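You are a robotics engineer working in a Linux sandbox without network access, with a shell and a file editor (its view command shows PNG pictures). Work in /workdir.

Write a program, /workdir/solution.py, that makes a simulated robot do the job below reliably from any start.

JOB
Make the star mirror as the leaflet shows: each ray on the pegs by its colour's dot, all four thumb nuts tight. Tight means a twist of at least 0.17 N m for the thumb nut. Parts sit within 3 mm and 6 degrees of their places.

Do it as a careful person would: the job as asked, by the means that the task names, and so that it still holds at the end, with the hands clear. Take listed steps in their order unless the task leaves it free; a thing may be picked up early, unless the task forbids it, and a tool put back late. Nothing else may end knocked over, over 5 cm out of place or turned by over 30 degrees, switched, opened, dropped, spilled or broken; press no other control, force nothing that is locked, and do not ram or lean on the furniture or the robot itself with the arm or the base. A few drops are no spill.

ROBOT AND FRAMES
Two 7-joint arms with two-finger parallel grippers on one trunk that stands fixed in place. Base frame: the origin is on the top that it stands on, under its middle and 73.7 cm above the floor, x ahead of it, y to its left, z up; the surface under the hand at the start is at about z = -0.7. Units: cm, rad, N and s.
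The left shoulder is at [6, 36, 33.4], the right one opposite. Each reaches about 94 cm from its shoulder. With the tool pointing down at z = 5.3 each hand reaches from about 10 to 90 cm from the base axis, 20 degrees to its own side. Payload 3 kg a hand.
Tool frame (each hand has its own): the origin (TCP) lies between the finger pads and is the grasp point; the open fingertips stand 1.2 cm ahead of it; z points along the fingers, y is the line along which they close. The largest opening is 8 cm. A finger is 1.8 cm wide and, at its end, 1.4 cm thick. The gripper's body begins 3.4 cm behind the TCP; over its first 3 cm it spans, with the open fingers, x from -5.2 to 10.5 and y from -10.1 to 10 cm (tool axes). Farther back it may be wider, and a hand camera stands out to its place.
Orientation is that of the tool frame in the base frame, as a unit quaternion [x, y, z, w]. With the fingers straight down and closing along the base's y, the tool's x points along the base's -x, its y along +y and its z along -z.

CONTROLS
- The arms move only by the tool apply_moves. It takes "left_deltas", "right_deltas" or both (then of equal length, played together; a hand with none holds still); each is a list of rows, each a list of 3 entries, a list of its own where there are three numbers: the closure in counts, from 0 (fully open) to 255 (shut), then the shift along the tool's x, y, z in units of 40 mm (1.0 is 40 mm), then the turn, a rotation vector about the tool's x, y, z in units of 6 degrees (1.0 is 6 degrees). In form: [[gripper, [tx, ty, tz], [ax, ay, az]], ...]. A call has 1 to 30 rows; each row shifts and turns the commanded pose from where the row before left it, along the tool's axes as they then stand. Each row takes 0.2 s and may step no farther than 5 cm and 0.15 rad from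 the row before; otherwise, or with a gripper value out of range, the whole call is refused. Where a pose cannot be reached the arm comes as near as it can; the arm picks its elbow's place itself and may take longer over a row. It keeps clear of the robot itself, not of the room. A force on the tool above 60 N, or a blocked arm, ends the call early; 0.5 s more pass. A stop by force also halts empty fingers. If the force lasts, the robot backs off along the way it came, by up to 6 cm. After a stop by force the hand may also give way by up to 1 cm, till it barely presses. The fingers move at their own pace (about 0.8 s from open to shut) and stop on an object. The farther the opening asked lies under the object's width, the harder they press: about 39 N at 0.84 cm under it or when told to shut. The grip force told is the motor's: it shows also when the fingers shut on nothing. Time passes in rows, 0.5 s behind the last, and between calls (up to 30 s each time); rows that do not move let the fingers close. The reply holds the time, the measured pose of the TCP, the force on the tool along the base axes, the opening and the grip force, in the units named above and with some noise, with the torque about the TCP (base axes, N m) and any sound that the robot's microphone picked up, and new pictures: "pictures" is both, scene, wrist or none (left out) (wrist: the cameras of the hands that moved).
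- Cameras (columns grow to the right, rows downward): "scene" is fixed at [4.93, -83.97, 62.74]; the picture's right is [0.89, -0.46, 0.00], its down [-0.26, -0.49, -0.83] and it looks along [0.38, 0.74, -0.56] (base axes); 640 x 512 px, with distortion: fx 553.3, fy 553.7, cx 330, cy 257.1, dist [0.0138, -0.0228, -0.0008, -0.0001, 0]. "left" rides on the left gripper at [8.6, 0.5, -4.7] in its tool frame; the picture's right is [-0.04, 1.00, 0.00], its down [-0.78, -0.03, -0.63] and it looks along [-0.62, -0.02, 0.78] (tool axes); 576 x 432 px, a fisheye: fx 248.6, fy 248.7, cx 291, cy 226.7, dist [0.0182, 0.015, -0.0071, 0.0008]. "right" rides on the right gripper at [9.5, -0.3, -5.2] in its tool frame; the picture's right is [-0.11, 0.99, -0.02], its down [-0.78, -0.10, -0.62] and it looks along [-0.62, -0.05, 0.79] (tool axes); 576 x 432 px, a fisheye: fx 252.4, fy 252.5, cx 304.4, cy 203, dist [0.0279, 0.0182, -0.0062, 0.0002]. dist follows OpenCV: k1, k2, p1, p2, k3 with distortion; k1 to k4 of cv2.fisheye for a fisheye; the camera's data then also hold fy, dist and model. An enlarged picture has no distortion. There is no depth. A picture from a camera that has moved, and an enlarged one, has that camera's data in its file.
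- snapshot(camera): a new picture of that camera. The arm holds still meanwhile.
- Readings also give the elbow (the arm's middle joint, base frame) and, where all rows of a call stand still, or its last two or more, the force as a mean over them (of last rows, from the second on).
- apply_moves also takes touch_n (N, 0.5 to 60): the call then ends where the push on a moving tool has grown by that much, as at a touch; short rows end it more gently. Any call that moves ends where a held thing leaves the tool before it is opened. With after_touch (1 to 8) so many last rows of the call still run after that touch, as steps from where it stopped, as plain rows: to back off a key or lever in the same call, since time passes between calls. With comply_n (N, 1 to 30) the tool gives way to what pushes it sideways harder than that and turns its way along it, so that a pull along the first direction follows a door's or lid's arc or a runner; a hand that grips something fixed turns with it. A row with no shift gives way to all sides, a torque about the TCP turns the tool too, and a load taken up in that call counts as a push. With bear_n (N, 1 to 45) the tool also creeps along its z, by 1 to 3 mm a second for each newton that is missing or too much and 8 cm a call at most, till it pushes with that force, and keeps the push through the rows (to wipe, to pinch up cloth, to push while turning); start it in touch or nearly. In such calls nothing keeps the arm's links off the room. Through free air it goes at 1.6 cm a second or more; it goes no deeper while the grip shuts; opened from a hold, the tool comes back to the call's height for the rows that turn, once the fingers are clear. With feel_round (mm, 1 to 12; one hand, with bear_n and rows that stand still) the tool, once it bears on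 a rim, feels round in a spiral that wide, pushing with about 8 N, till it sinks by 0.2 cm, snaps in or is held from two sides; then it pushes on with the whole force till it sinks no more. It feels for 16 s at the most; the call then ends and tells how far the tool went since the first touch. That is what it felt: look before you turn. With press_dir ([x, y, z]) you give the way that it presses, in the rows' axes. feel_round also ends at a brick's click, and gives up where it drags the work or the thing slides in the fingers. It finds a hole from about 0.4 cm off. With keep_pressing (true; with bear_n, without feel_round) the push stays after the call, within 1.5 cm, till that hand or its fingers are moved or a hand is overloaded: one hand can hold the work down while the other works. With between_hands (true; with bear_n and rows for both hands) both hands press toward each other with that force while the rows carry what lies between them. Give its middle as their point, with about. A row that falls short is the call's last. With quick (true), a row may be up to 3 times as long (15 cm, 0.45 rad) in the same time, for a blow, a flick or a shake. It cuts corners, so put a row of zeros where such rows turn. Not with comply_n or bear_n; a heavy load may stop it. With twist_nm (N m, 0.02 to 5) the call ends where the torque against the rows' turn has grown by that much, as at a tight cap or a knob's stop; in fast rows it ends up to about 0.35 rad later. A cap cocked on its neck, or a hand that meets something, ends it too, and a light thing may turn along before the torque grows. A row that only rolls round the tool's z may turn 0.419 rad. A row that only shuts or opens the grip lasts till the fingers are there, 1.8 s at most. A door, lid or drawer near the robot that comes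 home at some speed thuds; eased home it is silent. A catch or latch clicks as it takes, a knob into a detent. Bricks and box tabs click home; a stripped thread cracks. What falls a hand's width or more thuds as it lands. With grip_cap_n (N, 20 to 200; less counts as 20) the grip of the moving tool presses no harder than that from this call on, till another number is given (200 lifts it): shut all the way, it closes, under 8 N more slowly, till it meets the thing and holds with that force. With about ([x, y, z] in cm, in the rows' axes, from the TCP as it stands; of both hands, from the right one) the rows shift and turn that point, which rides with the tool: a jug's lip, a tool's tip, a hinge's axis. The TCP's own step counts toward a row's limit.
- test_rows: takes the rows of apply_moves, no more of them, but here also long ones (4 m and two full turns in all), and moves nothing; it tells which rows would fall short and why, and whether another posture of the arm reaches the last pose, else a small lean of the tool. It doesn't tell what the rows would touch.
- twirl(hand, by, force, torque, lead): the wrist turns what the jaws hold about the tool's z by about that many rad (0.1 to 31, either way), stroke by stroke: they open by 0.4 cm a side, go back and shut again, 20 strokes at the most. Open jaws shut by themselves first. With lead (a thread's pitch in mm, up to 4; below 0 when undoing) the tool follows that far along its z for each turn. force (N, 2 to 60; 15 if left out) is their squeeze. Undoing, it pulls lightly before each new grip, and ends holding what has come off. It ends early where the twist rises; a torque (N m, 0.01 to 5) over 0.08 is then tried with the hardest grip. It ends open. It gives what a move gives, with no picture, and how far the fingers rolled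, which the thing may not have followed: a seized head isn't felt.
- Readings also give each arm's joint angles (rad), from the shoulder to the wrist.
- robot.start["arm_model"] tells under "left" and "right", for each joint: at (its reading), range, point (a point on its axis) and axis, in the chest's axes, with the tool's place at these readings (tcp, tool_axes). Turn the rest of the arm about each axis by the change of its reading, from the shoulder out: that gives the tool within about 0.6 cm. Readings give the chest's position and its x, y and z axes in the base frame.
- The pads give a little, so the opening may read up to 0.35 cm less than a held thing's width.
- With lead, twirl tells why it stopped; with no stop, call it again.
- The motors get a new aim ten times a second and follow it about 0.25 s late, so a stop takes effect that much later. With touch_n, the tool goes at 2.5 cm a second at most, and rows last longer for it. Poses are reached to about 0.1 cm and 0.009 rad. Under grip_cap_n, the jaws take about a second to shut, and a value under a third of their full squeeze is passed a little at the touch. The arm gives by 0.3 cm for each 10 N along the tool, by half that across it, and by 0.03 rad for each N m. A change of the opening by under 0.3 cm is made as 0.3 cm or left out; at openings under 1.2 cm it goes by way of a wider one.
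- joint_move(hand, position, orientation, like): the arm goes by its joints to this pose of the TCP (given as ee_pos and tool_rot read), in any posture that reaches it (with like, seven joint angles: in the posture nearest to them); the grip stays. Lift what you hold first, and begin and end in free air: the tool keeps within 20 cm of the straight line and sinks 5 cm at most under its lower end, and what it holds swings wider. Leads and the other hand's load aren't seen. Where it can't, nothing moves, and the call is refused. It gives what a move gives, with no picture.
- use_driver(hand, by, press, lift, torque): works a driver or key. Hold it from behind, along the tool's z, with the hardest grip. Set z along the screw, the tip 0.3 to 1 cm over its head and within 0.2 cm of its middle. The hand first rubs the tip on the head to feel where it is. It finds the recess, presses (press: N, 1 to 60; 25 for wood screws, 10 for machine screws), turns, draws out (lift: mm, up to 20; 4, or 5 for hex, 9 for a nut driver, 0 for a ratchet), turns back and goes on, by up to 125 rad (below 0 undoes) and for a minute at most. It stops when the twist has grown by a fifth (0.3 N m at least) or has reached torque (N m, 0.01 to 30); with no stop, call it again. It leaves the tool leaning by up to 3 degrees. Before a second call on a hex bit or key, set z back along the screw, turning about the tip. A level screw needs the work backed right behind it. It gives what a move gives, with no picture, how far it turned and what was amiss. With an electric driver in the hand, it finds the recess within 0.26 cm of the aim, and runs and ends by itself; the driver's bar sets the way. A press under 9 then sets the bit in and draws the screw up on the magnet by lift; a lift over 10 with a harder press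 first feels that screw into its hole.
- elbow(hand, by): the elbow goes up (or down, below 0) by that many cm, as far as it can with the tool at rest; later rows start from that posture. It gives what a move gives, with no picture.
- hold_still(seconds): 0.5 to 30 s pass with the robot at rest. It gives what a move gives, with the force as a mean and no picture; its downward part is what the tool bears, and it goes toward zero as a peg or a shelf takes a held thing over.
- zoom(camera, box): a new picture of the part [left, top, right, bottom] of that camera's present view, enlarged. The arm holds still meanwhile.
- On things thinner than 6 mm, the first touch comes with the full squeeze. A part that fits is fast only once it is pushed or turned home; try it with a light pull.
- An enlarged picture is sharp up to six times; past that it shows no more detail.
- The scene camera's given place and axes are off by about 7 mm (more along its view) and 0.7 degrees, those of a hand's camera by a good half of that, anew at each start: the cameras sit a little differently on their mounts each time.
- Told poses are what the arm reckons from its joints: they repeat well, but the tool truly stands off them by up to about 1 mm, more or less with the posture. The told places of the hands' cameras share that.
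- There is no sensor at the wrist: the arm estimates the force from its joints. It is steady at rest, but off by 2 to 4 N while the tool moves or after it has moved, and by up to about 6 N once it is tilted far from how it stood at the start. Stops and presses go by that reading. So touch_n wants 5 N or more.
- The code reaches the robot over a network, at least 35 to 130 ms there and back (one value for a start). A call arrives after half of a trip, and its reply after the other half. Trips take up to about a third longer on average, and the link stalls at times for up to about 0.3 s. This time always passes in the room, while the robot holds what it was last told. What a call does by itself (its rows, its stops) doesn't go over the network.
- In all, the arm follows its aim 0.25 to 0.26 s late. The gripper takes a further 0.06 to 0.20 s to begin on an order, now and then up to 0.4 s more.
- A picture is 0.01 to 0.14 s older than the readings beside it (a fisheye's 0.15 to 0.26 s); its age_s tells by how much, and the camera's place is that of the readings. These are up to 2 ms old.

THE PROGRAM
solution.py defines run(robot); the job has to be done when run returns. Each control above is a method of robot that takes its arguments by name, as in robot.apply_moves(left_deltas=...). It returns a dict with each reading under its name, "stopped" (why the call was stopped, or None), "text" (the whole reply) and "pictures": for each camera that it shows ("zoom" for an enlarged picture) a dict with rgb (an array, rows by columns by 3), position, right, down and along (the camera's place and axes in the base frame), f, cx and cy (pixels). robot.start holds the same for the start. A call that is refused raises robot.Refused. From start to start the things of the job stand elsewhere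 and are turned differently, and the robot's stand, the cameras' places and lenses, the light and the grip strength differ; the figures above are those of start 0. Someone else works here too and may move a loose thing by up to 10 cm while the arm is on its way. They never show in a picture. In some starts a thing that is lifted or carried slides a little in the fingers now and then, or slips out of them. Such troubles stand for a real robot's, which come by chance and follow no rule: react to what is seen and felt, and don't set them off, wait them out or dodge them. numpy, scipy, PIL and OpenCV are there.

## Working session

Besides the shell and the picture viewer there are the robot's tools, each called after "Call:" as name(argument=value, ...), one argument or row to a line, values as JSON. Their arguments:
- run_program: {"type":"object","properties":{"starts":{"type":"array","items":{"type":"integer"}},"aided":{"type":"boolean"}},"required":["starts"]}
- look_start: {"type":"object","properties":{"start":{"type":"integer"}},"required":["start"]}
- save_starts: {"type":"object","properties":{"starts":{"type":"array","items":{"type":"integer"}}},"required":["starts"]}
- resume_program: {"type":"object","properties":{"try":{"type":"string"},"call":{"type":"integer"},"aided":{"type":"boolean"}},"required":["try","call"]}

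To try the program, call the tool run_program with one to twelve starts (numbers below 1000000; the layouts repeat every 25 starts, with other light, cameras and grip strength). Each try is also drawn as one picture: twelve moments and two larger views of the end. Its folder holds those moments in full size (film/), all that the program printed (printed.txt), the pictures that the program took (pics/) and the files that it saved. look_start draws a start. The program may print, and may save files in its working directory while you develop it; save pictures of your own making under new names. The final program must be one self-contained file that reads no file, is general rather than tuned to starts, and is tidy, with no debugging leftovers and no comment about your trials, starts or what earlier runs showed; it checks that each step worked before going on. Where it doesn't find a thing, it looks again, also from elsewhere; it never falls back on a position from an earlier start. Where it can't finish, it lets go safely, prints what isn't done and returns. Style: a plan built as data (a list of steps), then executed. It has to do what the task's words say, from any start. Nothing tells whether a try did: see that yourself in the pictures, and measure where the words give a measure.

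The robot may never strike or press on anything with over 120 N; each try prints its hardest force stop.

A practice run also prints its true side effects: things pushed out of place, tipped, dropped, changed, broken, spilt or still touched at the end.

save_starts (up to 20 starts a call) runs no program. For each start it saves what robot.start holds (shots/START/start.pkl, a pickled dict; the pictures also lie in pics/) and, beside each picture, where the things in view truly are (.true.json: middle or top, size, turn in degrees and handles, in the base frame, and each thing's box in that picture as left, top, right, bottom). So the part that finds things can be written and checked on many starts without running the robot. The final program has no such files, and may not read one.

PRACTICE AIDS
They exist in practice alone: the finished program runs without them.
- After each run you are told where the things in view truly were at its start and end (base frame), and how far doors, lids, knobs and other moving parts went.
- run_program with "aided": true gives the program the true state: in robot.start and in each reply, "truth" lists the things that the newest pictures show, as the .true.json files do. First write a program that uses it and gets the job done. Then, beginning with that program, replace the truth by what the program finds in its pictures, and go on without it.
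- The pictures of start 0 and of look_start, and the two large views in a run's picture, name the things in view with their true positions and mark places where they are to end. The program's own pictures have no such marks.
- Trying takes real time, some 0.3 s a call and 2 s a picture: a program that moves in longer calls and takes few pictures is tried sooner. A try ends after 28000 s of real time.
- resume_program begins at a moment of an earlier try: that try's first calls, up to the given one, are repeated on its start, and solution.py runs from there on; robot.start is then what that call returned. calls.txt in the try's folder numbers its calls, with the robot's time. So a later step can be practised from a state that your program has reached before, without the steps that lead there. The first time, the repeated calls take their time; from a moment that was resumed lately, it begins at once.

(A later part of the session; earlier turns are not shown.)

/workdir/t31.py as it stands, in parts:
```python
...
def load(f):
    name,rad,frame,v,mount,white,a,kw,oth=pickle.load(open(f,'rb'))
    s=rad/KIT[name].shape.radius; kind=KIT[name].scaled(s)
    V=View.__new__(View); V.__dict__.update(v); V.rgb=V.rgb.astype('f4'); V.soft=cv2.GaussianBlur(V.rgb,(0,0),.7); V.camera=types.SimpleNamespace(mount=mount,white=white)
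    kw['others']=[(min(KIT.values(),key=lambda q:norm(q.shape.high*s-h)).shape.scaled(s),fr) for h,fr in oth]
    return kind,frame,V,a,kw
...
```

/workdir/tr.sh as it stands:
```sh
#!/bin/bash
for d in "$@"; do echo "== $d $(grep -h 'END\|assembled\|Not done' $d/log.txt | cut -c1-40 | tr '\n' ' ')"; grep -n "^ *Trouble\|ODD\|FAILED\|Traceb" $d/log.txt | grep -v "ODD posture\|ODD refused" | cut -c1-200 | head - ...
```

Call:
run_program(
  starts=[302,314,316,312,313,318,320,321],
)

```text
start 302: the program ran to its end; ended at 973 s after 849 calls; force stops 0; side effects: none; picture: runs/048_start302/film.png
truly, at the start (base frame, cm): forked ray middle [30.7, 25.6, 1.2], turned 7.0 degrees; forked ray middle [40.9, -29.9, 1.2], turned 169.0 degrees; forked ray middle [27.0, -20.5, 1.2], turned -9.0 degrees; forked ray middle [45.3, 24.6, 1.2], turned -23.0 degrees; forked ray middle [41.5, -21.5, 1.2], turned 3.0 degrees; forked ray middle [29.6, 17.2, 1.2], turned -4.0 degrees; forked ray middle [26.8, -28.7, 1.2], turned -174.0 degrees; forked ray middle [44.0, 15.9, 1.2], turned -14.0 degrees; hanger strap middle [46.0, 33.6, 1.2], turned 101.0 degrees; round mirror middle [28.8, -43.7, 1.0], turned -169.0 degrees; clamp ring middle [40.7, -39.1, 1.3], turned -87.0 degrees; thumb nut middle [24.9, 32.4, 0.9], turned -162.0 degrees; thumb nut middle [29.0, 38.6, 0.9], turned -180.0 degrees; thumb nut middle [33.0, 34.0, 0.9], turned 108.0 degrees; thumb nut middle [41.8, 39.5, 0.9], turned -170.0 degrees; leaflet middle [63.4, -5.6, 13.2], turned -93.0 degrees
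truly, at the end (base frame, cm): forked ray middle [43.7, 0.3, 1.3], turned 18.0 degrees; forked ray middle [43.3, -6.0, 1.3], turned -26.0 degrees; forked ray middle [33.2, 5.5, 1.3], turned 108.0 degrees; forked ray middle [39.5, 5.1, 1.3], turned 64.0 degrees; forked ray middle [28.0, -5.0, 1.3], turned -162.0 degrees; forked ray middle [28.4, 1.4, 1.3], turned 154.0 degrees; forked ray middle [38.5, -10.3, 1.3], turned -72.0 degrees; forked ray middle [32.2, -9.8, 1.3], turned -118.0 degrees; hanger strap middle [44.5, -2.9, 1.3], turned -94.0 degrees; round mirror middle [35.8, -2.4, 1.9], turned 123.0 degrees; clamp ring middle [38.4, -20.7, 0.6], turned -94.0 degrees; thumb nut middle [24.9, 32.4, 0.9], turned -162.0 degrees; thumb nut middle [29.0, 38.6, 0.9], turned -180.0 degrees; thumb nut middle [33.0, 34.0, 0.9], turned 108.0 degrees; thumb nut middle [41.8, 39.5, 0.9], turned -170.0 degrees

start 314: the program ran to its end; ended at 1617 s after 1310 calls; force stops 0; side effects: none; picture: runs/048_start314/film.png
truly, at the start (base frame, cm): forked ray middle [46.7, 32.1, 1.0], turned -4.0 degrees; forked ray middle [30.5, 25.5, 1.0], turned 166.0 degrees; forked ray middle [24.6, -12.9, 1.0], turned -2.0 degrees; forked ray middle [39.5, -14.6, 1.0], turned -7.0 degrees; forked ray middle [23.4, -21.1, 1.0], turned -5.0 degrees; forked ray middle [31.9, 34.0, 1.0], turned 157.0 degrees; forked ray middle [44.7, 24.2, 1.0], turned 155.0 degrees; forked ray middle [38.3, -23.1, 1.0], turned -6.0 degrees; hanger strap middle [47.9, 41.7, 1.0], turned -108.0 degrees; round mirror middle [23.0, -37.7, 0.6], turned -151.0 degrees; clamp ring middle [37.3, -33.2, 1.1], turned -93.0 degrees; thumb nut middle [26.5, 41.7, 0.6], turned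 -115.0 degrees; thumb nut middle [29.2, 45.2, 0.6], turned 138.0 degrees; thumb nut middle [37.1, 42.7, 0.6], turned 48.0 degrees; thumb nut middle [41.5, 46.1, 0.6], turned -156.0 degrees; leaflet middle [63.6, 3.0, 13.3], turned -98.0 degrees
truly, at the end (base frame, cm): forked ray middle [43.2, 7.5, 1.1], turned 13.0 degrees; forked ray middle [39.4, 12.7, 1.1], turned 58.0 degrees; forked ray middle [37.0, -2.8, 1.1], turned -77.0 degrees; forked ray middle [42.3, 1.0, 1.1], turned -32.0 degrees; forked ray middle [26.6, 3.5, 1.1], turned -168.0 degrees; forked ray middle [27.8, 9.9, 1.1], turned 148.0 degrees; forked ray middle [33.0, 13.7, 1.1], turned 103.0 degrees; forked ray middle [30.6, -1.7, 1.1], turned -119.0 degrees; hanger strap middle [43.7, 4.0, 1.1], turned -100.0 degrees; round mirror middle [35.0, 5.4, 1.7], turned 116.0 degrees; clamp ring middle [35.0, 5.5, 1.6], turned -100.0 degrees; thumb nut middle [34.3, 1.2, 2.5], turned 12.0 degrees; thumb nut middle [30.7, 6.2, 2.5], turned -98.0 degrees; thumb nut middle [39.3, 4.8, 2.5], turned 52.0 degrees; thumb nut middle [35.7, 9.8, 2.5], turned 117.0 degrees

start 316: the program ran to its end; ended at 1401 s after 1108 calls; force stops 0; side effects: sm ring was dropped, not set down; picture: runs/048_start316/film.png
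truly, at the start (base frame, cm): forked ray middle [27.8, 38.6, 1.0], turned 176.0 degrees; forked ray middle [27.8, 30.5, 1.0], turned 14.0 degrees; forked ray middle [40.5, -8.0, 1.0], turned 8.0 degrees; forked ray middle [25.8, -7.1, 1.0], turned -1.0 degrees; forked ray middle [42.4, 38.2, 1.0], turned -177.0 degrees; forked ray middle [40.5, -16.2, 1.0], turned 1.0 degrees; forked ray middle [42.2, 30.1, 1.0], turned 178.0 degrees; forked ray middle [26.2, -15.0, 1.0], turned -171.0 degrees; hanger strap middle [42.1, 47.7, 0.9], turned -99.0 degrees; round mirror middle [15.5, -22.4, 0.4], turned 9.0 degrees; clamp ring middle [40.3, -25.6, 1.1], turned 60.0 degrees; thumb nut middle [20.5, 46.7, 0.6], turned 111.0 degrees; thumb nut middle [21.1, 56.4, -0.2], turned 143.0 degrees; thumb nut middle [32.7, 49.8, 0.6], turned 140.0 degrees; thumb nut middle [33.9, 53.2, 0.6], turned -24.0 degrees; leaflet middle [62.1, 10.7, 12.9], turned -92.0 degrees
truly, at the end (base frame, cm): forked ray middle [26.1, 8.9, 1.0], turned -162.0 degrees; forked ray middle [37.5, 19.0, 1.1], turned 64.0 degrees; forked ray middle [36.6, 3.8, 1.0], turned -71.0 degrees; forked ray middle [41.3, 8.0, 1.0], turned -26.0 degrees; forked ray middle [41.7, 14.3, 1.0], turned 18.0 degrees; forked ray middle [26.4, 15.1, 1.1], turned 154.0 degrees; forked ray middle [31.1, 19.4, 1.0], turned 109.0 degrees; forked ray middle [30.3, 4.1, 1.0], turned -116.0 degrees; hanger strap middle [42.5, 11.1, 1.0], turned -93.0 degrees; round mirror middle [33.7, 11.6, 1.6], turned 124.0 degrees; clamp ring middle [33.8, 11.6, 1.5], turned 87.0 degrees; thumb nut middle [34.1, 15.8, 2.4], turned -43.0 degrees; thumb nut middle [38.1, 11.3, 2.4], turned -14.0 degrees; thumb nut middle [33.6,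 7.3, 2.4], turned 116.0 degrees; thumb nut middle [29.6, 11.8, 2.4], turned 112.0 degrees

start 312: the program ran to its end; ended at 1424 s after 1149 calls; force stops 0; side effects: sm nut0 was dropped, not set down; picture: runs/048_start312/film.png
truly, at the start (base frame, cm): forked ray middle [32.4, 21.6, 0.8], turned 163.0 degrees; forked ray middle [48.1, 28.9, 0.8], turned 175.0 degrees; forked ray middle [28.7, -15.9, 0.8], turned 6.0 degrees; forked ray middle [43.9, -17.1, 0.8], turned -6.0 degrees; forked ray middle [42.5, -25.6, 0.8], turned 173.0 degrees; forked ray middle [33.1, 30.0, 0.8], turned 7.0 degrees; forked ray middle [46.9, 20.8, 0.8], turned 1.0 degrees; forked ray middle [28.4, -23.9, 0.8], turned -9.0 degrees; hanger strap middle [47.9, 38.6, 0.8], turned -86.0 degrees; round mirror middle [28.2, -32.0, 0.7], turned 103.0 degrees; clamp ring middle [42.0, -35.4, 0.9], turned -65.0 degrees; thumb nut middle [26.9, 38.8, 0.5], turned 122.0 degrees; thumb nut middle [24.7, 48.9, -0.4], turned 138.0 degrees; thumb nut middle [34.0, 37.7, 0.5], turned -12.0 degrees; thumb nut middle [34.4, 44.3, 0.5], turned -162.0 degrees; leaflet middle [64.8, 0.2, 11.6], turned -97.0 degrees
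truly, at the end (base frame, cm): forked ray middle [35.5, 10.3, 0.9], turned 106.0 degrees; forked ray middle [30.5, 6.4, 0.9], turned 150.0 degrees; forked ray middle [29.8, 0.1, 0.9], turned -165.0 degrees; forked ray middle [45.0, -1.6, 0.9], turned -30.0 degrees; forked ray middle [40.1, -5.6, 0.9], turned -73.0 degrees; forked ray middle [41.8, 9.6, 0.9], turned 60.0 degrees; forked ray middle [45.7, 4.7, 0.9], turned 15.0 degrees; forked ray middle [33.7, -4.9, 0.9], turned -123.0 degrees; hanger strap middle [46.3, 1.4, 0.9], turned -97.0 degrees; round mirror middle [37.8, 2.4, 1.5], turned -44.0 degrees; clamp ring middle [37.7, 2.4, 1.4], turned -97.0 degrees; thumb nut middle [38.2, 6.6, 2.3], turned 87.0 degrees; thumb nut middle [42.0, 1.9, 2.3], turned 142.0 degrees; thumb nut middle [37.3, -1.9, 2.3], turned -173.0 degrees; thumb nut middle [33.5, 2.8, 2.3], turned -28.0 degrees

start 313: the program ran to its end; ended at 1219 s after 1046 calls; force stops 0; side effects: sm ray2 was dropped, not set down; picture: runs/048_start313/film.png
truly, at the start (base frame, cm): forked ray middle [38.3, 36.9, 1.3], turned 152.0 degrees; forked ray middle [34.7, 30.3, 1.3], turned -26.0 degrees; forked ray middle [12.4, -7.7, 1.3], turned 148.0 degrees; forked ray middle [28.3, -8.4, 1.3], turned 135.0 degrees; forked ray middle [23.6, -14.9, 1.3], turned -34.0 degrees; forked ray middle [16.4, -1.5, 1.3], turned 148.0 degrees; forked ray middle [46.8, 22.6, 1.3], turned -20.0 degrees; forked ray middle [50.5, 29.9, 1.3], turned 140.0 degrees; hanger strap middle [55.4, 37.4, 1.3], turned -121.0 degrees; round mirror middle [1.8, -13.9, 1.1], turned 104.0 degrees; clamp ring middle [19.5, -22.7, 1.4], turned 30.0 degrees; thumb nut middle [27.9,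 42.9, 0.1], turned -115.0 degrees; thumb nut middle [38.7, 49.3, 1.0], turned -32.0 degrees; thumb nut middle [48.0, 39.0, 1.0], turned -110.0 degrees; thumb nut middle [44.9, 44.0, 1.0], turned -50.0 degrees; leaflet middle [55.7, -2.4, 12.7], turned -120.0 degrees
truly, at the end (base frame, cm): forked ray middle [39.0, 9.5, 1.4], turned -10.0 degrees; forked ray middle [37.6, 15.4, 1.4], turned 36.0 degrees; forked ray middle [30.0, 3.0, 1.4], turned -99.0 degrees; forked ray middle [24.8, 6.2, 1.4], turned -144.0 degrees; forked ray middle [23.4, 12.1, 1.4], turned 171.0 degrees; forked ray middle [35.8, 4.4, 1.4], turned -55.0 degrees; forked ray middle [32.6, 18.6, 1.4], turned 81.0 degrees; forked ray middle [26.6, 17.2, 1.4], turned 126.0 degrees; hanger strap middle [38.3, 6.5, 1.4], turned -122.0 degrees; round mirror middle [31.3, 10.8, 1.9], turned -22.0 degrees; clamp ring middle [31.2, 10.8, 1.8], turned -122.0 degrees; thumb nut middle [34.7, 8.6, 2.7], turned 12.0 degrees; thumb nut middle [27.8, 13.0, 2.7], turned 110.0 degrees; thumb nut middle [29.1, 7.3, 2.7], turned 46.0 degrees; thumb nut middle [33.4, 14.3, 2.7], turned 49.0 degrees

start 318: the program ran to its end; ended at 1477 s after 1252 calls; force stops 0; side effects: none; picture: runs/048_start318/film.png
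truly, at the start (base frame, cm): forked ray middle [28.5, -6.9, 1.5], turned 5.0 degrees; forked ray middle [28.6, 30.9, 1.5], turned -175.0 degrees; forked ray middle [27.9, -15.5, 1.5], turned -11.0 degrees; forked ray middle [42.6, -7.6, 1.5], turned 172.0 degrees; forked ray middle [43.1, 38.4, 1.5], turned 0.0 degrees; forked ray middle [42.0, -15.1, 1.5], turned -178.0 degrees; forked ray middle [43.4, 30.2, 1.5], turned -168.0 degrees; forked ray middle [28.9, 38.3, 1.5], turned -178.0 degrees; hanger strap middle [43.7, 48.2, 1.5], turned 81.0 degrees; round mirror middle [25.7, -29.5, 1.3], turned 119.0 degrees; clamp ring middle [42.2, -24.5, 1.6], turned 72.0 degrees; thumb nut middle [22.0, 41.1, 1.2], turned -75.0 degrees; thumb nut middle [18.5, 51.3, 0.3], turned -74.0 degrees; thumb nut middle [30.2, 48.6, 1.2], turned 99.0 degrees; thumb nut middle [31.5, 54.6, 0.7], turned 62.0 degrees; leaflet middle [62.4, 10.0, 13.4], turned -91.0 degrees
truly, at the end (base frame, cm): forked ray middle [27.8, 8.7, 1.6], turned -159.0 degrees; forked ray middle [38.9, 19.0, 1.6], turned 66.0 degrees; forked ray middle [38.4, 3.9, 1.6], turned -69.0 degrees; forked ray middle [32.1, 4.1, 1.6], turned -114.0 degrees; forked ray middle [43.2, 14.5, 1.6], turned 20.0 degrees; forked ray middle [43.0, 8.1, 1.6], turned -27.0 degrees; forked ray middle [32.6, 19.3, 1.6], turned 111.0 degrees; forked ray middle [28.0, 15.0, 1.6], turned 155.0 degrees; hanger strap middle [44.1, 11.3, 1.6], turned -92.0 degrees; round mirror middle [35.5, 11.6, 2.2], turned 132.0 degrees; clamp ring middle [35.5, 11.6, 2.1], turned 178.0 degrees; thumb nut middle [35.7, 15.8, 3.0], turned 142.0 degrees; thumb nut middle [39.8, 11.4, 3.0], turned -90.0 degrees; thumb nut middle [31.3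, 11.7, 3.0], turned 89.0 degrees; thumb nut middle [31.4, 54.5, 0.8], turned -8.0 degrees

start 320: the program ran to its end; ended at 1409 s after 1047 calls; force stops 0; side effects: none; picture: runs/048_start320/film.png
truly, at the start (base frame, cm): forked ray middle [30.0, 12.6, 1.3], turned 177.0 degrees; forked ray middle [30.3, 21.0, 1.3], turned 0.0 degrees; forked ray middle [28.7, -34.8, 1.3], turned -13.0 degrees; forked ray middle [44.0, -35.5, 1.3], turned 9.0 degrees; forked ray middle [45.3, 11.7, 1.3], turned 1.0 degrees; forked ray middle [44.5, -26.8, 1.3], turned -178.0 degrees; forked ray middle [29.1, -26.9, 1.3], turned 170.0 degrees; forked ray middle [44.7, 20.2, 1.3], turned -178.0 degrees; hanger strap middle [45.9, 30.0, 1.3], turned 108.0 degrees; round mirror middle [24.7, -41.6, 1.1], turned 76.0 degrees; clamp ring middle [44.1, -44.6, 1.4], turned 62.0 degrees; thumb nut middle [20.5, 21.1, 0.1], turned -96.0 degrees; thumb nut middle [27.5, 34.6, 1.0], turned 118.0 degrees; thumb nut middle [34.6, 28.4, 1.0], turned -152.0 degrees; thumb nut middle [31.6, 42.5, 0.1], turned -37.0 degrees; leaflet middle [64.5, -8.3, 12.6], turned -90.0 degrees
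truly, at the end (base frame, cm): forked ray middle [44.9, -4.4, 1.4], turned 19.0 degrees; forked ray middle [40.6, 0.5, 1.4], turned 64.0 degrees; forked ray middle [39.8, -15.2, 1.4], turned -71.0 degrees; forked ray middle [44.6, -10.9, 1.4], turned -26.0 degrees; forked ray middle [34.1, 0.7, 1.4], turned 109.0 degrees; forked ray middle [33.3, -15.0, 1.4], turned -117.0 degrees; forked ray middle [28.9, -10.2, 1.4], turned -160.0 degrees; forked ray middle [29.2, -3.7, 1.4], turned 155.0 degrees; hanger strap middle [45.9, -7.7, 1.4], turned -93.0 degrees; round mirror middle [36.8, -7.4, 2.0], turned -92.0 degrees; clamp ring middle [36.9, -7.3, 1.9], turned 87.0 degrees; thumb nut middle [32.6, -7.1, 2.8], turned -120.0 degrees; thumb nut middle [37.2, -2.9, 2.9], turned -14.0 degrees; thumb nut middle [36.8, -11.7, 2.8], turned -135.0 degrees; thumb nut middle [41.4, -7.5, 2.8], turned -18.0 degrees

start 321: the program ran to its end; ended at 1456 s after 1205 calls; force stops 0; side effects: sm ray1 was dropped, not set down; picture: runs/048_start321/film.png
truly, at the start (base frame, cm): forked ray middle [36.5, -4.9, 0.9], turned -168.0 degrees; forked ray middle [26.8, 34.3, 0.9], turned -176.0 degrees; forked ray middle [21.6, -11.0, 0.9], turned -3.0 degrees; forked ray middle [41.2, 41.2, 0.9], turned 180.0 degrees; forked ray middle [35.8, -12.3, 0.9], turned -13.0 degrees; forked ray middle [27.3, 42.8, 0.9], turned 6.0 degrees; forked ray middle [41.2, 33.1, 0.9], turned 172.0 degrees; forked ray middle [22.2, -3.1, 0.9], turned -180.0 degrees; hanger strap middle [42.5, 50.5, 0.9], turned -69.0 degrees; clamp ring middle [34.6, -22.4, 1.0], turned 93.0 degrees; thumb nut middle [24.1, 54.1, 0.6], turned 37.0 degrees; thumb nut middle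 [25.9, 61.2, -0.3], turned 118.0 degrees; thumb nut middle [35.4, 47.7, 0.6], turned 49.0 degrees; thumb nut middle [32.2, 56.0, 0.6], turned 42.0 degrees; leaflet middle [59.5, 11.9, 13.0], turned -96.0 degrees; eight-sided backboard middle [31.5, 15.0, 1.4], turned -96.0 degrees
truly, at the end (base frame, cm): forked ray middle [29.3, 22.9, 1.0], turned 106.0 degrees; forked ray middle [27.3, 7.8, 1.0], turned -120.0 degrees; forked ray middle [33.5, 7.0, 1.0], turned -76.0 degrees; forked ray middle [35.5, 22.1, 1.0], turned 59.0 degrees; forked ray middle [23.5, 12.9, 1.0], turned -167.0 degrees; forked ray middle [24.3, 19.1, 1.0], turned 150.0 degrees; forked ray middle [39.4, 17.1, 1.0], turned 14.0 degrees; forked ray middle [38.6, 10.8, 1.0], turned -30.0 degrees; hanger strap middle [40.0, 13.9, 1.0], turned -98.0 degrees; round mirror middle [31.4, 15.0, 1.6], turned -111.0 degrees; clamp ring middle [31.4, 15.1, 1.5], turned 172.0 degrees; thumb nut middle [30.9, 10.8, 2.4], turned 125.0 degrees; thumb nut middle [35.7, 14.4, 2.4], turned 110.0 degrees; thumb nut middle [32.0, 19.2, 2.4], turned -52.0 degrees; thumb nut middle [27.3, 15.6, 2.4], turned 31.0 degrees
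```

```bash
cd /workdir && grep -c DROP runs/048*/log.txt | tr '\n' ' '; N=40 ./tr.sh runs/048_start{302,318} | grep -v "left the tool" | cut -c1-120; grep -n "fit  thumb nut at 270" runs/048_start318/log.txt | head -1
```

```text
runs/048_start302/log.txt:4 runs/048_start312/log.txt:6 runs/048_start313/log.txt:3 runs/048_start314/log.txt:5 runs/048_start316/log.txt:4 runs/048_start318/log.txt:3 runs/048_start320/log.txt:3 runs/048_start321/log.txt:5 == runs/048_start302 Not done: END 1249 973.3 227 MB 
124:  ODD DROP pink ray at 67.5 0.30 <42.89 18.87 8.01 y-116.7 t0.3>
221:  ODD DROP hanger strap at 0 0.50 <45.21 15.41 8.02 y176.4 t0.3>
292:  ODD DROP mirror 0.70 <33.76 -14.76 8.63 y-138.4 t0.3>
427:  ODD DROP clamp ring 0.50 <40.89 -23.60 8.65 y-138.8 t0.1>
453:Trouble: the teal ray is not seen where it was expected
530:Trouble: a finger met something beside the clamp ring
584:Trouble: a finger met something beside the clamp ring
638:Trouble: a finger met something beside the clamp ring
692:Trouble: a finger met something beside the clamp ring
746:Trouble: a finger met something beside the clamp ring
800:Trouble: a finger met something beside the clamp ring
854:Trouble: a finger met something beside the clamp ring
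== runs/048_start318 Not done: END 2276 1477.4 227 MB 
181:  ODD DROP hanger strap at 0 0.50 <43.96 29.85 8.43 y178.7 t1.3>
247:  ODD DROP mirror 0.00 <26.38 -28.74 8.60 y-130.5 t20.0>
300:Trouble: the mirror is not seen where it was expected
417:  ODD DROP clamp ring 0.30 <42.22 -17.08 8.78 y-135.8 t0.2>
476:Trouble: a finger met something beside the clamp ring
530:Trouble: a finger met something beside the clamp ring
599:Trouble: the fingers did not close on the thumb nut
608:    #626 apply_moves stopped in row 6 (left hand): the arm was blocked; the commanded pose is now the measured one O
611:Trouble: stopped in row 6 (left hand): the arm was blocked; the commanded pose is now the measured one
613:   #627 apply_moves None ODD stops so far: 1 <32.33 56.24 10.06 y-129.5 t37.3>
618:   #628 joint_move None ODD stops so far: 1 <26.94 37.54 42.98 y-179.9 t19.7>
621:    #629 joint_move None ODD stops so far: 1 <31.34 56.10 7.54 y96.0 t9.0>
622:    #630 apply_moves None ODD stops so far: 1 <31.34 56.05 7.52 y96.0 t9.0>
624:    #632 apply_moves stopped in row 6 (left hand): the arm was blocked (hand on something outside); the commanded po
627:Trouble: stopped in row 6 (left hand): the arm was blocked (hand on something outside); the commanded pose is now th
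629:   #633 apply_moves stopped in row 4 (left hand): the arm was blocked; the commanded pose is now the measured one OD
634:   #634 joint_move None ODD stops so far: 3 <26.98 37.58 42.99 y180.0 t20.0>
638:    #635 joint_move None ODD stops so far: 3 <27.06 42.45 42.26 y-179.9 t30.9>
639:    #636 joint_move None ODD stops so far: 3 <45.75 55.01 27.88 y95.7 t56.5>
640:    #637 joint_move None ODD stops so far: 3 <18.43 51.24 7.50 y61.2 t0.1>
641:    #638 apply_moves None ODD stops so far: 3 <18.47 51.32 7.53 y61.3 t0.3>
643:    #640 apply_moves None ODD stops so far: 3 <18.51 51.42 3.22 y61.5 t0.1>
644:    #641 apply_moves None ODD stops so far: 3 <18.52 51.45 3.24 y61.6 t0.1>
646:    #643 apply_moves None ODD stops so far: 3 <18.48 51.37 3.23 y61.6 t0.3>
647:    #644 apply_moves stopped in row 9 (left hand): the force on the tool changed by as much as was asked; the comman
648:    #645 apply_moves None ODD stops so far: 3 <18.53 51.38 1.81 y61.5 t0.1>
650:    #646 apply_moves None ODD stops so far: 3 <18.49 51.32 7.84 y61.5 t0.1>
652:    #647 apply_moves None ODD stops so far: 3 <18.50 51.33 7.82 y61.6 t0.1>
656:    #649 joint_move None ODD stops so far: 3 <34.24 46.58 7.83 y80.1 t12.3>
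657:    #650 joint_move None ODD stops so far: 3 <44.24 37.36 9.22 y99.5 t16.9>
658:    #651 joint_move None ODD stops so far: 3 <39.72 11.48 10.41 y134.5 t0.3>
659:    #652 apply_moves None ODD stops so far: 3 <39.76 11.53 10.42 y134.5 t0.3>
661:    #654 apply_moves None ODD stops so far: 3 <39.75 11.54 7.18 y134.5 t0.3>
662:    #655 apply_moves None ODD stops so far: 3 <39.76 11.53 7.22 y134.5 t0.3>
664:    #657 apply_moves None ODD stops so far: 3 <39.78 11.56 7.30 y149.6 t0.4>
665:    #658 apply_moves stopped in row 17 (left hand): the force on the tool changed by as much as was asked; the comma
666:   #659 apply_moves None ODD stops so far: 3 <39.84 11.55 4.92 y149.5 t0.3>
1046:fit  thumb nut at 270 @1160 #959
```

```bash
cd /workdir && D=runs/048_start318; sed -n 588,632p $D/log.txt | grep -v "survey\|!!\|None ODD" | cut -c1-250; sed -n '1046,$p' $D/log.txt | grep "locate\|choose\|Trouble:\|closed" | grep -v "S0\.[0-4]" | cut -c1-150 | head -40; grep "locate.*nut" $D/log.txt | head -6 | cut -c1-130
```

```text
  offsets [0.07 0.01 0.02]
 confirm  right clamp ring<35.51 11.57 1.83 y89.6 t0.0> clamp ring -> True
fit  thumb nut at 0 @673 #606
 choose  thumb nut<31.39 54.13 0.34 y6.9 t45.5> thumb nut at 0 -> {left thumb nut<31.39 54.13 0.34 y6.9 t45.5> <0.00 0.00 1.73 y165.0 t0.0>}
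 pick  {left thumb nut<31.39 54.13 0.34 y6.9 t45.5> <0.00 0.00 1.73 y165.0 t0.0>} @677 #608
  locate #612 thumb nut <31.39 54.13 0.34 y6.9 t45.5> -> S0.87<31.42 54.21 0.29 y7.4 t45.0> d [0.05 0.09 0.02 0.55 0.15 0.82] 0.1s
  locate #615 thumb nut <31.42 54.21 0.29 y7.4 t45.0> -> S0.87<31.40 54.22 0.25 y7.3 t45.1> d [-0.02  0.04 -0.03 -0.11  0.04 -0.17] 0.1s
  closed 1.22 36.10 [-0.8  2.6  2.4] <31.29 54.90 1.94 y172.9 t13.8> [-0.89  0.29  0.93 -1.67]
Trouble: the fingers did not close on the thumb nut
recover  [] @690 #618
fit  thumb nut at 0 @694 #620
 choose  thumb nut<31.40 54.22 0.25 y7.3 t45.1> thumb nut at 0 -> {left thumb nut<31.40 54.22 0.25 y7.3 t45.1> <0.00 0.00 1.87 y-165.0 t10.0>}
 pick  {left thumb nut<31.40 54.22 0.25 y7.3 t45.1> <0.00 0.00 1.87 y-165.0 t10.0>} @696 #621
  locate #625 thumb nut <31.40 54.22 0.25 y7.3 t45.1> -> S0.55<31.64 54.07 0.27 y12.7 t64.8> d [  0.22  -0.16  -0.09 -20.01  -0.22   8.96] 0.7s
    #626 apply_moves stopped in row 6 (left hand): the arm was blocked; the commanded pose is now the measured one ODD the left wrist leant on something, up to 33 N | stops so far: 1 <32.31 56.29 2.73 y-129.6 t37.4>
Trouble: stopped in row 6 (left hand): the arm was blocked; the commanded pose is now the measured one
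recover  [] @706 #626
fit  thumb nut at 0 @708 #627
 choose  thumb nut<31.64 54.07 0.27 y12.7 t64.8> thumb nut at 0 -> {left thumb nut<31.64 54.07 0.27 y12.7 t64.8> <-0.13 -0.47 1.94 y75.0 t56.0>}
 pick  {left thumb nut<31.64 54.07 0.27 y12.7 t64.8> <-0.13 -0.47 1.94 y75.0 t56.0>} @710 #628
  locate #631 thumb nut <31.64 54.07 0.27 y12.7 t64.8> -> S0.86<31.33 53.96 0.86 y-7.6 t89.7> d [ -0.44  -0.47   0.18 -22.22  18.44  -9.35] 0.1s
    #632 apply_moves stopped in row 6 (left hand): the arm was blocked (hand on something outside); the commanded pose is ODD the left wrist leant on something, up to 35 N | stops so far: 2 <31.53 56.75 2.75 y77.2 t35.1>
Trouble: stopped in row 6 (left hand): the arm was blocked (hand on something outside); the commanded pose is now the measured one
recover  [] @720 #632
   #633 apply_moves stopped in row 4 (left hand): the arm was blocked; the commanded pose is now the measured one ODD the left wrist leant on something, up to 35 N | stops so far: 3 <31.37 56.64 5.52 y77.4 t35.1>
fit  thumb nut at 0 @721 #633
 choose  thumb nut<31.33 53.96 0.86 y-7.6 t89.7> thumb nut at 270 -> None
Trouble: no thumb nut is seen within reach
  locate #999 thumb nut <31.10 53.20 0.72 y17.2 t0.0> -> S0.65<31.27 54.46 0.06 y12.1 t30.2> d [  0.53   1.15  -0.66  27.59 -11.81  -2.29] 1.4s
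 choose  thumb nut<31.27 54.46 0.06 y12.1 t30.2> thumb nut at 270 -> {left thumb nut<31.27 54.46 0.06 y12.1 t30.2> <0.00 0.00 1.73 y75.0 t0.0>}
Trouble: the thumb nut is not seen where it was expected
  locate #1029 thumb nut <31.35 54.44 0.02 y-1.8 t0.0> -> S0.58<30.96 53.37 2.22 y2.1 t44.2> d [ -0.36  -1.08   2.2  -43.98  -0.3    4.17] 1.2s
 choose  thumb nut<30.96 53.37 2.22 y2.1 t44.2> thumb nut at 270 -> {left thumb nut<30.96 53.37 2.22 y2.1 t44.2> <0.00 0.00 2.00 y-105.0 t25.0>}
  locate #1033 thumb nut <30.96 53.37 2.22 y2.1 t44.2> -> S0.62<31.47 54.21 0.23 y3.9 t41.6> d [ 0.58  1.97 -0.84  2.63  0.3   2.74] 0.8s
  locate #1036 thumb nut <31.47 54.21 0.23 y3.9 t41.6> -> S0.58<31.51 54.70 -0.07 y5.1 t18.7> d [ 0.09  0.55  0.1  22.63 -3.58 -0.6 ] 0.3s
Trouble: the thumb nut is not seen where it was expected
  locate #1080 thumb nut <31.10 53.20 0.72 y17.2 t0.0> -> S0.64<31.27 54.46 0.06 y12.1 t30.2> d [  0.53   1.15  -0.65  27.58 -11.85  -2.26] 1.3s
 choose  thumb nut<31.27 54.46 0.06 y12.1 t30.2> thumb nut at 270 -> {left thumb nut<31.27 54.46 0.06 y12.1 t30.2> <0.00 0.00 1.73 y15.0 t0.0>}
Trouble: the thumb nut is not seen where it was expected
  locate #1125 thumb nut <31.10 53.20 0.72 y17.2 t0.0> -> S0.64<31.28 54.55 0.02 y12.0 t30.5> d [  0.57   1.23  -0.7   27.85 -11.95  -2.29] 1.4s
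 choose  thumb nut<31.28 54.55 0.02 y12.0 t30.5> thumb nut at 270 -> {left thumb nut<31.28 54.55 0.02 y12.0 t30.5> <0.00 0.00 1.73 y105.0 t0.0>}
Trouble: the thumb nut is not seen where it was expected
  locate #1158 thumb nut <31.25 54.44 0.02 y-1.8 t0.0> -> S0.55<31.06 53.55 1.75 y3.7 t43.8> d [ -0.16  -0.9    1.73 -43.58  -0.41   5.93] 1.2s
  locate #1170 thumb nut <31.10 53.20 0.72 y17.2 t0.0> -> S0.64<31.28 54.53 0.03 y12.2 t30.5> d [  0.56   1.21  -0.69  27.9  -11.89  -2.17] 1.4s
 choose  thumb nut<31.28 54.53 0.03 y12.2 t30.5> thumb nut at 270 -> {left thumb nut<31.28 54.53 0.03 y12.2 t30.5> <0.00 0.00 1.73 y-15.0 t0.0>}
Trouble: the thumb nut is not seen where it was expected
  locate #1202 thumb nut <31.35 54.44 0.02 y-1.8 t0.0> -> S0.58<31.31 53.92 0.69 y3.2 t43.1> d [ -0.02  -0.52   0.67 -42.9   -1.47   4.94] 1.2s
 choose  thumb nut<31.31 53.92 0.69 y3.2 t43.1> thumb nut at 270 -> {left thumb nut<31.31 53.92 0.69 y3.2 t43.1> <0.00 0.00 2.00 y-75.0 t25.0>}
  locate #1206 thumb nut <31.31 53.92 0.69 y3.2 t43.1> -> S0.55<31.40 53.86 1.04 y-16.2 t52.0> d [ 0.08 -0.29  0.21 -6.31 20.42 -6.28] 0.8s
  locate #1209 thumb nut <31.40 53.86 1.04 y-16.2 t52.0> -> S0.56<31.19 54.54 -0.06 y-19.2 t37.3> d [-0.21  1.27 -0.26 14.99  0.02 -4.06] 0.6s
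  locate #1212 thumb nut <31.19 54.54 -0.06 y-19.2 t37.3> -> S0.52<31.24 55.15 -0.27 y-25.2 t16.8> d [-0.13  0.61  0.18 25.55  6.89 -3.44] 0.4s
Trouble: the thumb nut is not seen where it was expected
  locate #1237 thumb nut <31.35 54.44 0.02 y-1.8 t0.0> -> S0.56<31.27 53.89 0.77 y3.2 t43.0> d [ -0.07  -0.56   0.75 -42.8   -1.51   4.92] 1.2s
 choose  thumb nut<31.27 53.89 0.77 y3.2 t43.0> thumb nut at 270 -> {left thumb nut<31.27 53.89 0.77 y3.2 t43.0> <0.00 0.00 1.73 y-165.0 t0.0>}
Trouble: the thumb nut is not seen where it was expected
 locate #82 thumb nut <42.72 -20.05 0.70 y18.5 t0.0> -> S0.38<42.42 -20.92 3.15 y25.9 t13.3> d [-0.56 -0.73  2.46  8.93 -9.78  7.9
 locate #84 thumb nut <21.90 41.13 0.70 y-19.5 t0.0> -> S0.94<21.89 41.09 0.87 y-14.5 t1.0> d [-0.   -0.03  0.17  0.31  0.95  5.03
 locate #85 thumb nut <30.05 48.52 0.70 y-19.5 t0.0> -> S0.91<30.11 48.58 0.55 y-20.9 t0.2> d [ 0.04  0.08 -0.14  0.   -0.17 -1.35
 locate #86 thumb nut <18.46 51.00 0.70 y-19.5 t0.0> -> S0.87<18.46 51.29 -0.20 y-13.7 t0.2> d [-0.1   0.27 -0.9  -0.04  0.17  5.8
 locate #87 thumb nut <31.14 54.21 0.70 y-19.5 t0.0> -> S0.47<31.56 54.16 0.04 y-22.7 t21.9> d [  0.41   0.1   -0.66 -13.24 -17.29
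 locate #90 thumb nut <46.08 -26.71 0.70 y18.5 t0.0> -> S0.39<45.41 -26.28 2.70 y25.9 t14.4> d [ -0.5    0.62   2.    -8.97 -11.13
```

```bash
cd /workdir && cat > t54.py <<'E'
import re,glob,collections
R=collections.defaultdict(dict)
for d in sorted(glob.glob('runs/0[1-4]*')):
    try: T=open(d+'/log.txt').read()
    except: continue
    s=int(d.split('start')[1]); T=re.split('DROP thumb',T)[0]
    for m in re.finditer(r'pick  \{\w+ (thumb nut|mirror)<(\S+) (\S+) (\S+) y\S+ t(\S+)>',T):
        if float(m[5])>8: R[s%25,s].setdefault((m[1][-3:],round(float(m[2])),round(float(m[3]))),float(m[5]))
for k in sorted(R): print(k,R[k])
E
python t54.py; python - <<'E'
import json,glob
f=glob.glob('/workdir/shots/18/**/*scene.true.json',recursive=True)[0]
j=json.load(open(f)); j=j if isinstance(j,list) else j.get('things',j)
print([x for x in j if 'nut' in str(x)][-2:])
E
```

```text
(0, 50) {('nut', 28, 39): 11.7, ('nut', 24, 35): 11.4}
(2, 27) {('nut', 29, 39): 11.1}
(2, 102) {('ror', 33, -23): 11.1}
(2, 302) {('ror', 33, -14): 13.6}
(5, 30) {('nut', 44, 40): 17.2, ('nut', 47, 3): 9.5, ('nut', 46, 5): 18.5}
(8, 58) {('ror', 18, -15): 13.9}
(10, 60) {('ror', 21, -19): 11.2}
(10, 310) {('ror', 21, -18): 14.9, ('ror', 26, 3): 9.7, ('nut', 32, 67): 18.3}
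(11, 111) {('ror', 17, -25): 14.7}
(11, 161) {('ror', 17, -25): 14.7}
(11, 186) {('ror', 17, -25): 14.7}
(11, 211) {('ror', 17, -25): 14.8, ('ror', 17, -26): 14.1}
(12, 312) {('ror', 34, -11): 9.9}
(14, 314) {('ror', 23, -37): 16.2}
(16, 316) {('ror', 16, -22): 11.2}
(18, 18) {('nut', 55, -1): 37.1, ('nut', 31, 54): 38.7}
(18, 43) {('nut', 31, 54): 41.3}
(18, 318) {('nut', 31, 54): 45.5, ('nut', 32, 54): 64.8, ('nut', 31, 53): 44.2, ('nut', 31, 55): 30.5}
(20, 20) {('nut', 21, 21): 18.8}
[{'name': 'thumb nut', 'centre': [30.2, 48.6, 1.2], 'size': [2.4, 2.4, 1.2], 'yaw': 99.0, 'tilt': 0, 'foot_top_z': [0.6, 1.8], 'box': [105, 176, 118, 190]}, {'name': 'thumb nut', 'centre': [31.5, 54.6, 0.7], 'size': [2.4, 2.4, 1.2], 'yaw': 62.0, 'tilt': 45, 'foot_top_z': [-0.9, 2.2]}]
```

Call:
save_starts(
  starts=[318,343,368,393,418,443,468,493,335,360],
)

```text
shots/318: start.pkl, pics/000_scene.true.json, pics/000_right.true.json, pics/000_left.true.json
shots/343: start.pkl, pics/000_scene.true.json, pics/000_right.true.json, pics/000_left.true.json
shots/368: start.pkl, pics/000_scene.true.json, pics/000_right.true.json, pics/000_left.true.json
shots/393: start.pkl, pics/000_scene.true.json, pics/000_right.true.json, pics/000_left.true.json
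shots/418: start.pkl, pics/000_scene.true.json, pics/000_right.true.json, pics/000_left.true.json
shots/443: start.pkl, pics/000_scene.true.json, pics/000_right.true.json, pics/000_left.true.json
shots/468: start.pkl, pics/000_scene.true.json, pics/000_right.true.json, pics/000_left.true.json
shots/493: start.pkl, pics/000_scene.true.json, pics/000_right.true.json, pics/000_left.true.json
shots/335: start.pkl, pics/000_scene.true.json, pics/000_right.true.json, pics/000_left.true.json
shots/360: start.pkl, pics/000_scene.true.json, pics/000_right.true.json, pics/000_left.true.json
```

```bash
cd /workdir && cat > t55.py <<'E'
import json,glob,os
for s in sorted((int(x) for x in os.listdir('shots')),key=lambda s:(s%25,s)):
    o=set(); n=set()
    for f in glob.glob(f'shots/{s}/pics/*.true.json'):
        j=json.load(open(f)); j=j if isinstance(j,list) else j.get('things',j)
        o|={(x['name'][-6:],*x['centre'],x['tilt']) for x in j if x.get('tilt',0)>5 and 'leaf' not in x['name']}
        n|={tuple(x['centre']) for x in j if 'nut' in x['name']}
    if o or s>25: print(s%25,s,len(n),*o)
E
python t55.py; grep -h -A5 "pick.*nut<3[01]\.[0-9]* 5[34]" runs/045_start43/log.txt runs/039_start18/log.txt runs/040_start18/log.txt 2>/dev/null| cut -c1-150
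```

```text
0 50 2
1 26 4
1 51 4
2 27 4
2 52 4
3 28 4
4 29 4
5 30 4
5 55 4
6 31 4
7 32 2
8 8 4 ('mirror', 18.0, -14.9, 0.7, 14)
8 33 4 ('mirror', 18.0, -14.9, 0.7, 14)
9 34 4
10 10 4 ('mirror', 20.9, -18.5, 0.8, 15) ('mb nut', 31.7, 67.2, 0.1, 18)
10 35 4 ('mb nut', 31.6, 67.2, 0.1, 18) ('mirror', 20.8, -18.5, 0.8, 15)
10 335 4 ('mirror', 20.9, -18.5, 0.8, 15) ('mb nut', 31.7, 67.2, 0.1, 18)
10 360 4 ('mb nut', 31.6, 67.2, 0.1, 17) ('mirror', 20.9, -18.5, 0.8, 15)
11 11 4 ('mirror', 16.8, -25.5, 0.7, 15)
11 36 4 ('mirror', 16.8, -25.5, 0.7, 15)
14 14 4 ('mirror', 23.1, -37.8, 0.6, 17)
16 16 4 ('mirror', 15.4, -22.4, 0.4, 11)
18 18 4 ('mb nut', 31.5, 54.6, 0.7, 45)
18 318 4 ('mb nut', 31.5, 54.6, 0.7, 45)
18 343 2 ('mb nut', 31.5, 54.6, 0.7, 45)
18 368 4 ('mb nut', 31.5, 54.6, 0.7, 45)
18 393 4 ('mb nut', 31.5, 54.6, 0.7, 45)
18 418 4 ('mb nut', 31.5, 54.6, 0.7, 45)
18 443 4 ('mb nut', 31.5, 54.6, 0.7, 45)
18 468 4 ('mb nut', 31.5, 54.6, 0.7, 45)
18 493 4 ('mb nut', 31.5, 54.6, 0.7, 45)
20 20 3 ('mb nut', 20.5, 21.1, 0.2, 19)
 pick  {left thumb nut<31.10 53.54 2.18 y17.9 t41.3> <0.00 0.00 2.00 y-105.0 t25.0>} @515 #440
  locate #444 thumb nut <31.10 53.54 2.18 y17.9 t41.3> -> S0.82<31.52 54.27 0.36 y8.3 t45.1> d [ 0.93  1.51 -0.92 -3.02  3.91 -9.3 ] 0.4s
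  locate #447 thumb nut <31.52 54.27 0.36 y8.3 t45.1> -> S0.91<31.48 54.26 0.31 y7.2 t45.2> d [-0.04  0.04 -0.04 -0.04 -0.03 -1.62] 0.5s
  closed 2.13 66.40 [-0.5 -0.2 -2.5] <31.41 55.63 1.74 y-95.3 t20.4> [-0.71  0.04  0.82  0.01]
 insert  {left thumb nut<31.48 54.26 0.31 y7.2 t45.2> <0.00 0.00 2.00 y-105.0 t25.0>} thumb nut at 0 @530 #451
  locate #453 thumb nut <31.26 55.25 6.32 y7.2 t45.0> -> S0.82<31.25 55.30 6.28 y7.4 t44.4> d [0.   0.06 0.01 0.62 0.09 0.48] 0.8s
--
 pick  {left thumb nut<31.44 54.22 0.17 y-17.7 t38.7> <0.00 0.00 2.00 y-75.0 t25.0>} @1162 #914
  locate #918 thumb nut <31.44 54.22 0.17 y-17.7 t38.7> -> S0.87<31.41 54.23 0.22 y-17.2 t38.7> d [-0.02 -0.04  0.05 -0.02 -0.05  0.57] 0.1s
  locate #921 thumb nut <31.41 54.23 0.22 y-17.2 t38.7> -> S0.84<31.43 54.21 0.21 y-17.2 t38.7> d [ 0.02 -0.   -0.02  0.04  0.02 -0.03] 0.1s
  closed 2.16 56.30 [ 1.5  2.  -0.2] <31.40 55.50 1.78 y-96.2 t14.2> [-0.76  0.15  0.85  0.01]
 insert  {left thumb nut<31.43 54.21 0.21 y-17.2 t38.7> <0.00 0.00 2.00 y-75.0 t25.0>} thumb nut at 270 @1180 #925
  locate #927 thumb nut <31.16 54.90 6.12 y-17.1 t38.7> -> S0.90<31.17 54.88 6.20 y-17.9 t38.5> d [ 0.03 -0.05  0.05  0.12  0.27 -0.69] 0.8s
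```

```bash
cd /workdir && cat t20.py; ls runs/047_start310/v0*.pkl | wc -l; ls runs/048_start318/v*.pkl | wc -l; grep -l "pkl" t*.py | tr '\n' ' '; grep -m3 "board #\|locate.*backboard" runs/048_start318/log.txt | cut -c1-140
```

```text
from k import *
import k,pickle,json,glob,sys,time
np.set_printoptions(suppress=True,precision=2,linewidth=200)
class Fake:
    class Refused(Exception): pass
    def __init__(s,n):
        s.start=pickle.load(open(f'shots/{n}/start.pkl','rb')); s.n=0; s.len=0; s.top=0; s.ref=0
    def put(s,h,q):
        T=s.body.arms[h].tool(q)
        return {h+'_joint angles':list(q),h+'_ee_pos':T[:3,3],h+'_tool_rot':Rotation.from_matrix(T[:3,:3]).as_quat(),'stopped':None}
    def joint_move(s,hand,position,like,orientation):
        q=np.linspace(s.body.joints(hand),like,30); p=s.body.arms[hand].links(q)[1][:,7]
        d=p[-1]-p[0]; t=np.clip((p-p[0])@d/(d@d+1e-9),0,1)
        if norm(p-p[0]-t[:,None]*d).max()>20 or p[:,2].min()<min(p[0,2],p[-1,2])-5: s.ref+=1; raise s.Refused('line')
        s.n+=1; s.len+=np.abs(q[-1]-q[0]).max(); s.top=max(s.top,p[:,2].max()); return s.put(hand,np.array(like))
    def go(s,h,T):
        q=s.body.joints(h); q,ok=s.body.arms[h].follow(q,T[:3,3],T[:3,:3]); s.body.now.update(s.put(h,q[0])); s.body.aim[h]=T
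def things(n):
    T=[]
    for f in glob.glob(f'shots/{n}/pics/*.true.json'):
        for t in json.load(open(f))['things']:
            if not any(t['name']==u['name'] and norm(np.subtract(t['centre'],u['centre']))<.3 for u in T): T.append(t)
    return T
KIT=make_kit(); k.make_kit=lambda:KIT
def setup(n):
    R=Fake(n); B=R.body=Body(R); N=Bench(B); T=things(n)
    b=[t for t in T if 'leaf' in t['name']][0]; r=[t for t in T if 'ray' in t['name']]; N.rescale(r[0]['size'][0]/11.32); s=N.scale; y=(b['yaw']+90)*DEG
    B.slide=lambda h,g,step=1:[R.go(h,s@nudge(u*w)) for s,w in [(B.tool(h),gap(B.tool(h),g))] for u in np.linspace(0,1,15)]; B.park(); N.board=B.room=flat((*np.mean([t['centre'][:2] for t in r],0),r[0]['foot_top_z'][0]+.1),y)
    for t in T:
        nm=t['name'].split()[-1]
        if nm in('ray','strap','mirror','ring','nut'):
            f=flat((*t['centre'][:2],t['foot_top_z'][0]),(t['yaw']+(90 if nm=='strap' else 0))*DEG)
            N.parts.append(Part([q for q in N.kit.values() if q.name.endswith(nm)][0],f@pose((-1.4*s,0,0)) if nm=='ray' else f))
    B.park(); return R,B,N,Fitter(B,N)
if __name__=='__main__':
  jit=float(sys.argv[1]); rng=np.random.default_rng(int(sys.argv[2])); S=[]
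  for n in map(int,sys.argv[3:]):
    R,B,N,F=setup(n); seats=[s.seat for s in make_plan(['pink']*8) if s.action=='fit']; home=dict(B.now)
    for p in N.parts:
        if jit: p.frame=shifted(p.frame,polar(rng.uniform(0,jit),rng.uniform(0,7)))@flat((0,0,0),rng.normal(0,.3))
        seat=rng.choice([s for s in seats if s.kind==p.kind.name]); t=time.time()
        B.clutter=[(u.centre,u.kind.shape.radius,u.top+.3) for u in N.parts if 'nut' in u.kind.name or 'nut' not in p.kind.name]
        m=F.choose(p,seat); tc=time.time()-t
        if not m: print(n,'NO MOVE',p.kind.name,p.centre); continue
        h=m.hand; B.now[h+'_width']=m.grip.width
        try:
            st='pick'; w=way_down(m.source); B.travel(h,w); q0=B.joints(h); F.carry(m); R.go(h,w[0])
            R.n=R.len=R.top=0
            st='carry'; B.travel(h,way_down(N.on_board(seat.frame)@m.turn@m.hold)); q1=B.joints(h); c=(R.n,R.len,R.top); B.load[h]=np.zeros((0,3))
            st='park'; B.park(); S.append([*c,abs(q0[4])>1.6,abs(q1[4])>1.6,(np.pi-tilt_of(m.hold))/DEG,tc,time.time()-t-tc])
            if c[2]>30 or S[-1][5]>15: print(n,'high',p.kind.name,h,p.centre,q0,q1,np.array(S[-1]))
        except Trouble as e:
            print(n,st,p.kind.name,p.centre,e,B.joints(h),'%.1fs'%(time.time()-t)); B.load[h]=np.zeros((0,3)); B.now=dict(home)
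  S=np.array(S); print(len(S),'moves len top flip flip lean tchoose troute'); print(S.mean(0)); print(np.percentile(S,(50,90,100),axis=0))
60
134
t20.py t26.py t31.py t32.py t34.py t41.py t42.py t43.py t44.py t45.py t50.py top.py  locate #8 backboard <36.02 11.50 1.00 y0.0 t0.0> -> S0.90<35.65 11.97 1.84 y-0.5 t0.3> d [-0.37  0.47  0.84 -0.32  0.13 -0.49] 0.2s
 locate #13 backboard <36.02 11.50 1.00 y-0.5 t0.0> -> S0.99<35.93 11.08 1.21 y-0.6 t0.2> d [-0.08 -0.43  0.21  0.02 -0.22 -0.15] 0.1s
 locate #16 backboard <36.02 11.50 1.00 y-0.5 t0.0> -> S0.96<35.90 11.10 1.11 y-0.6 t0.2> d [-0.11 -0.41  0.11 -0.01 -0.21 -0.15] 0.1s
```

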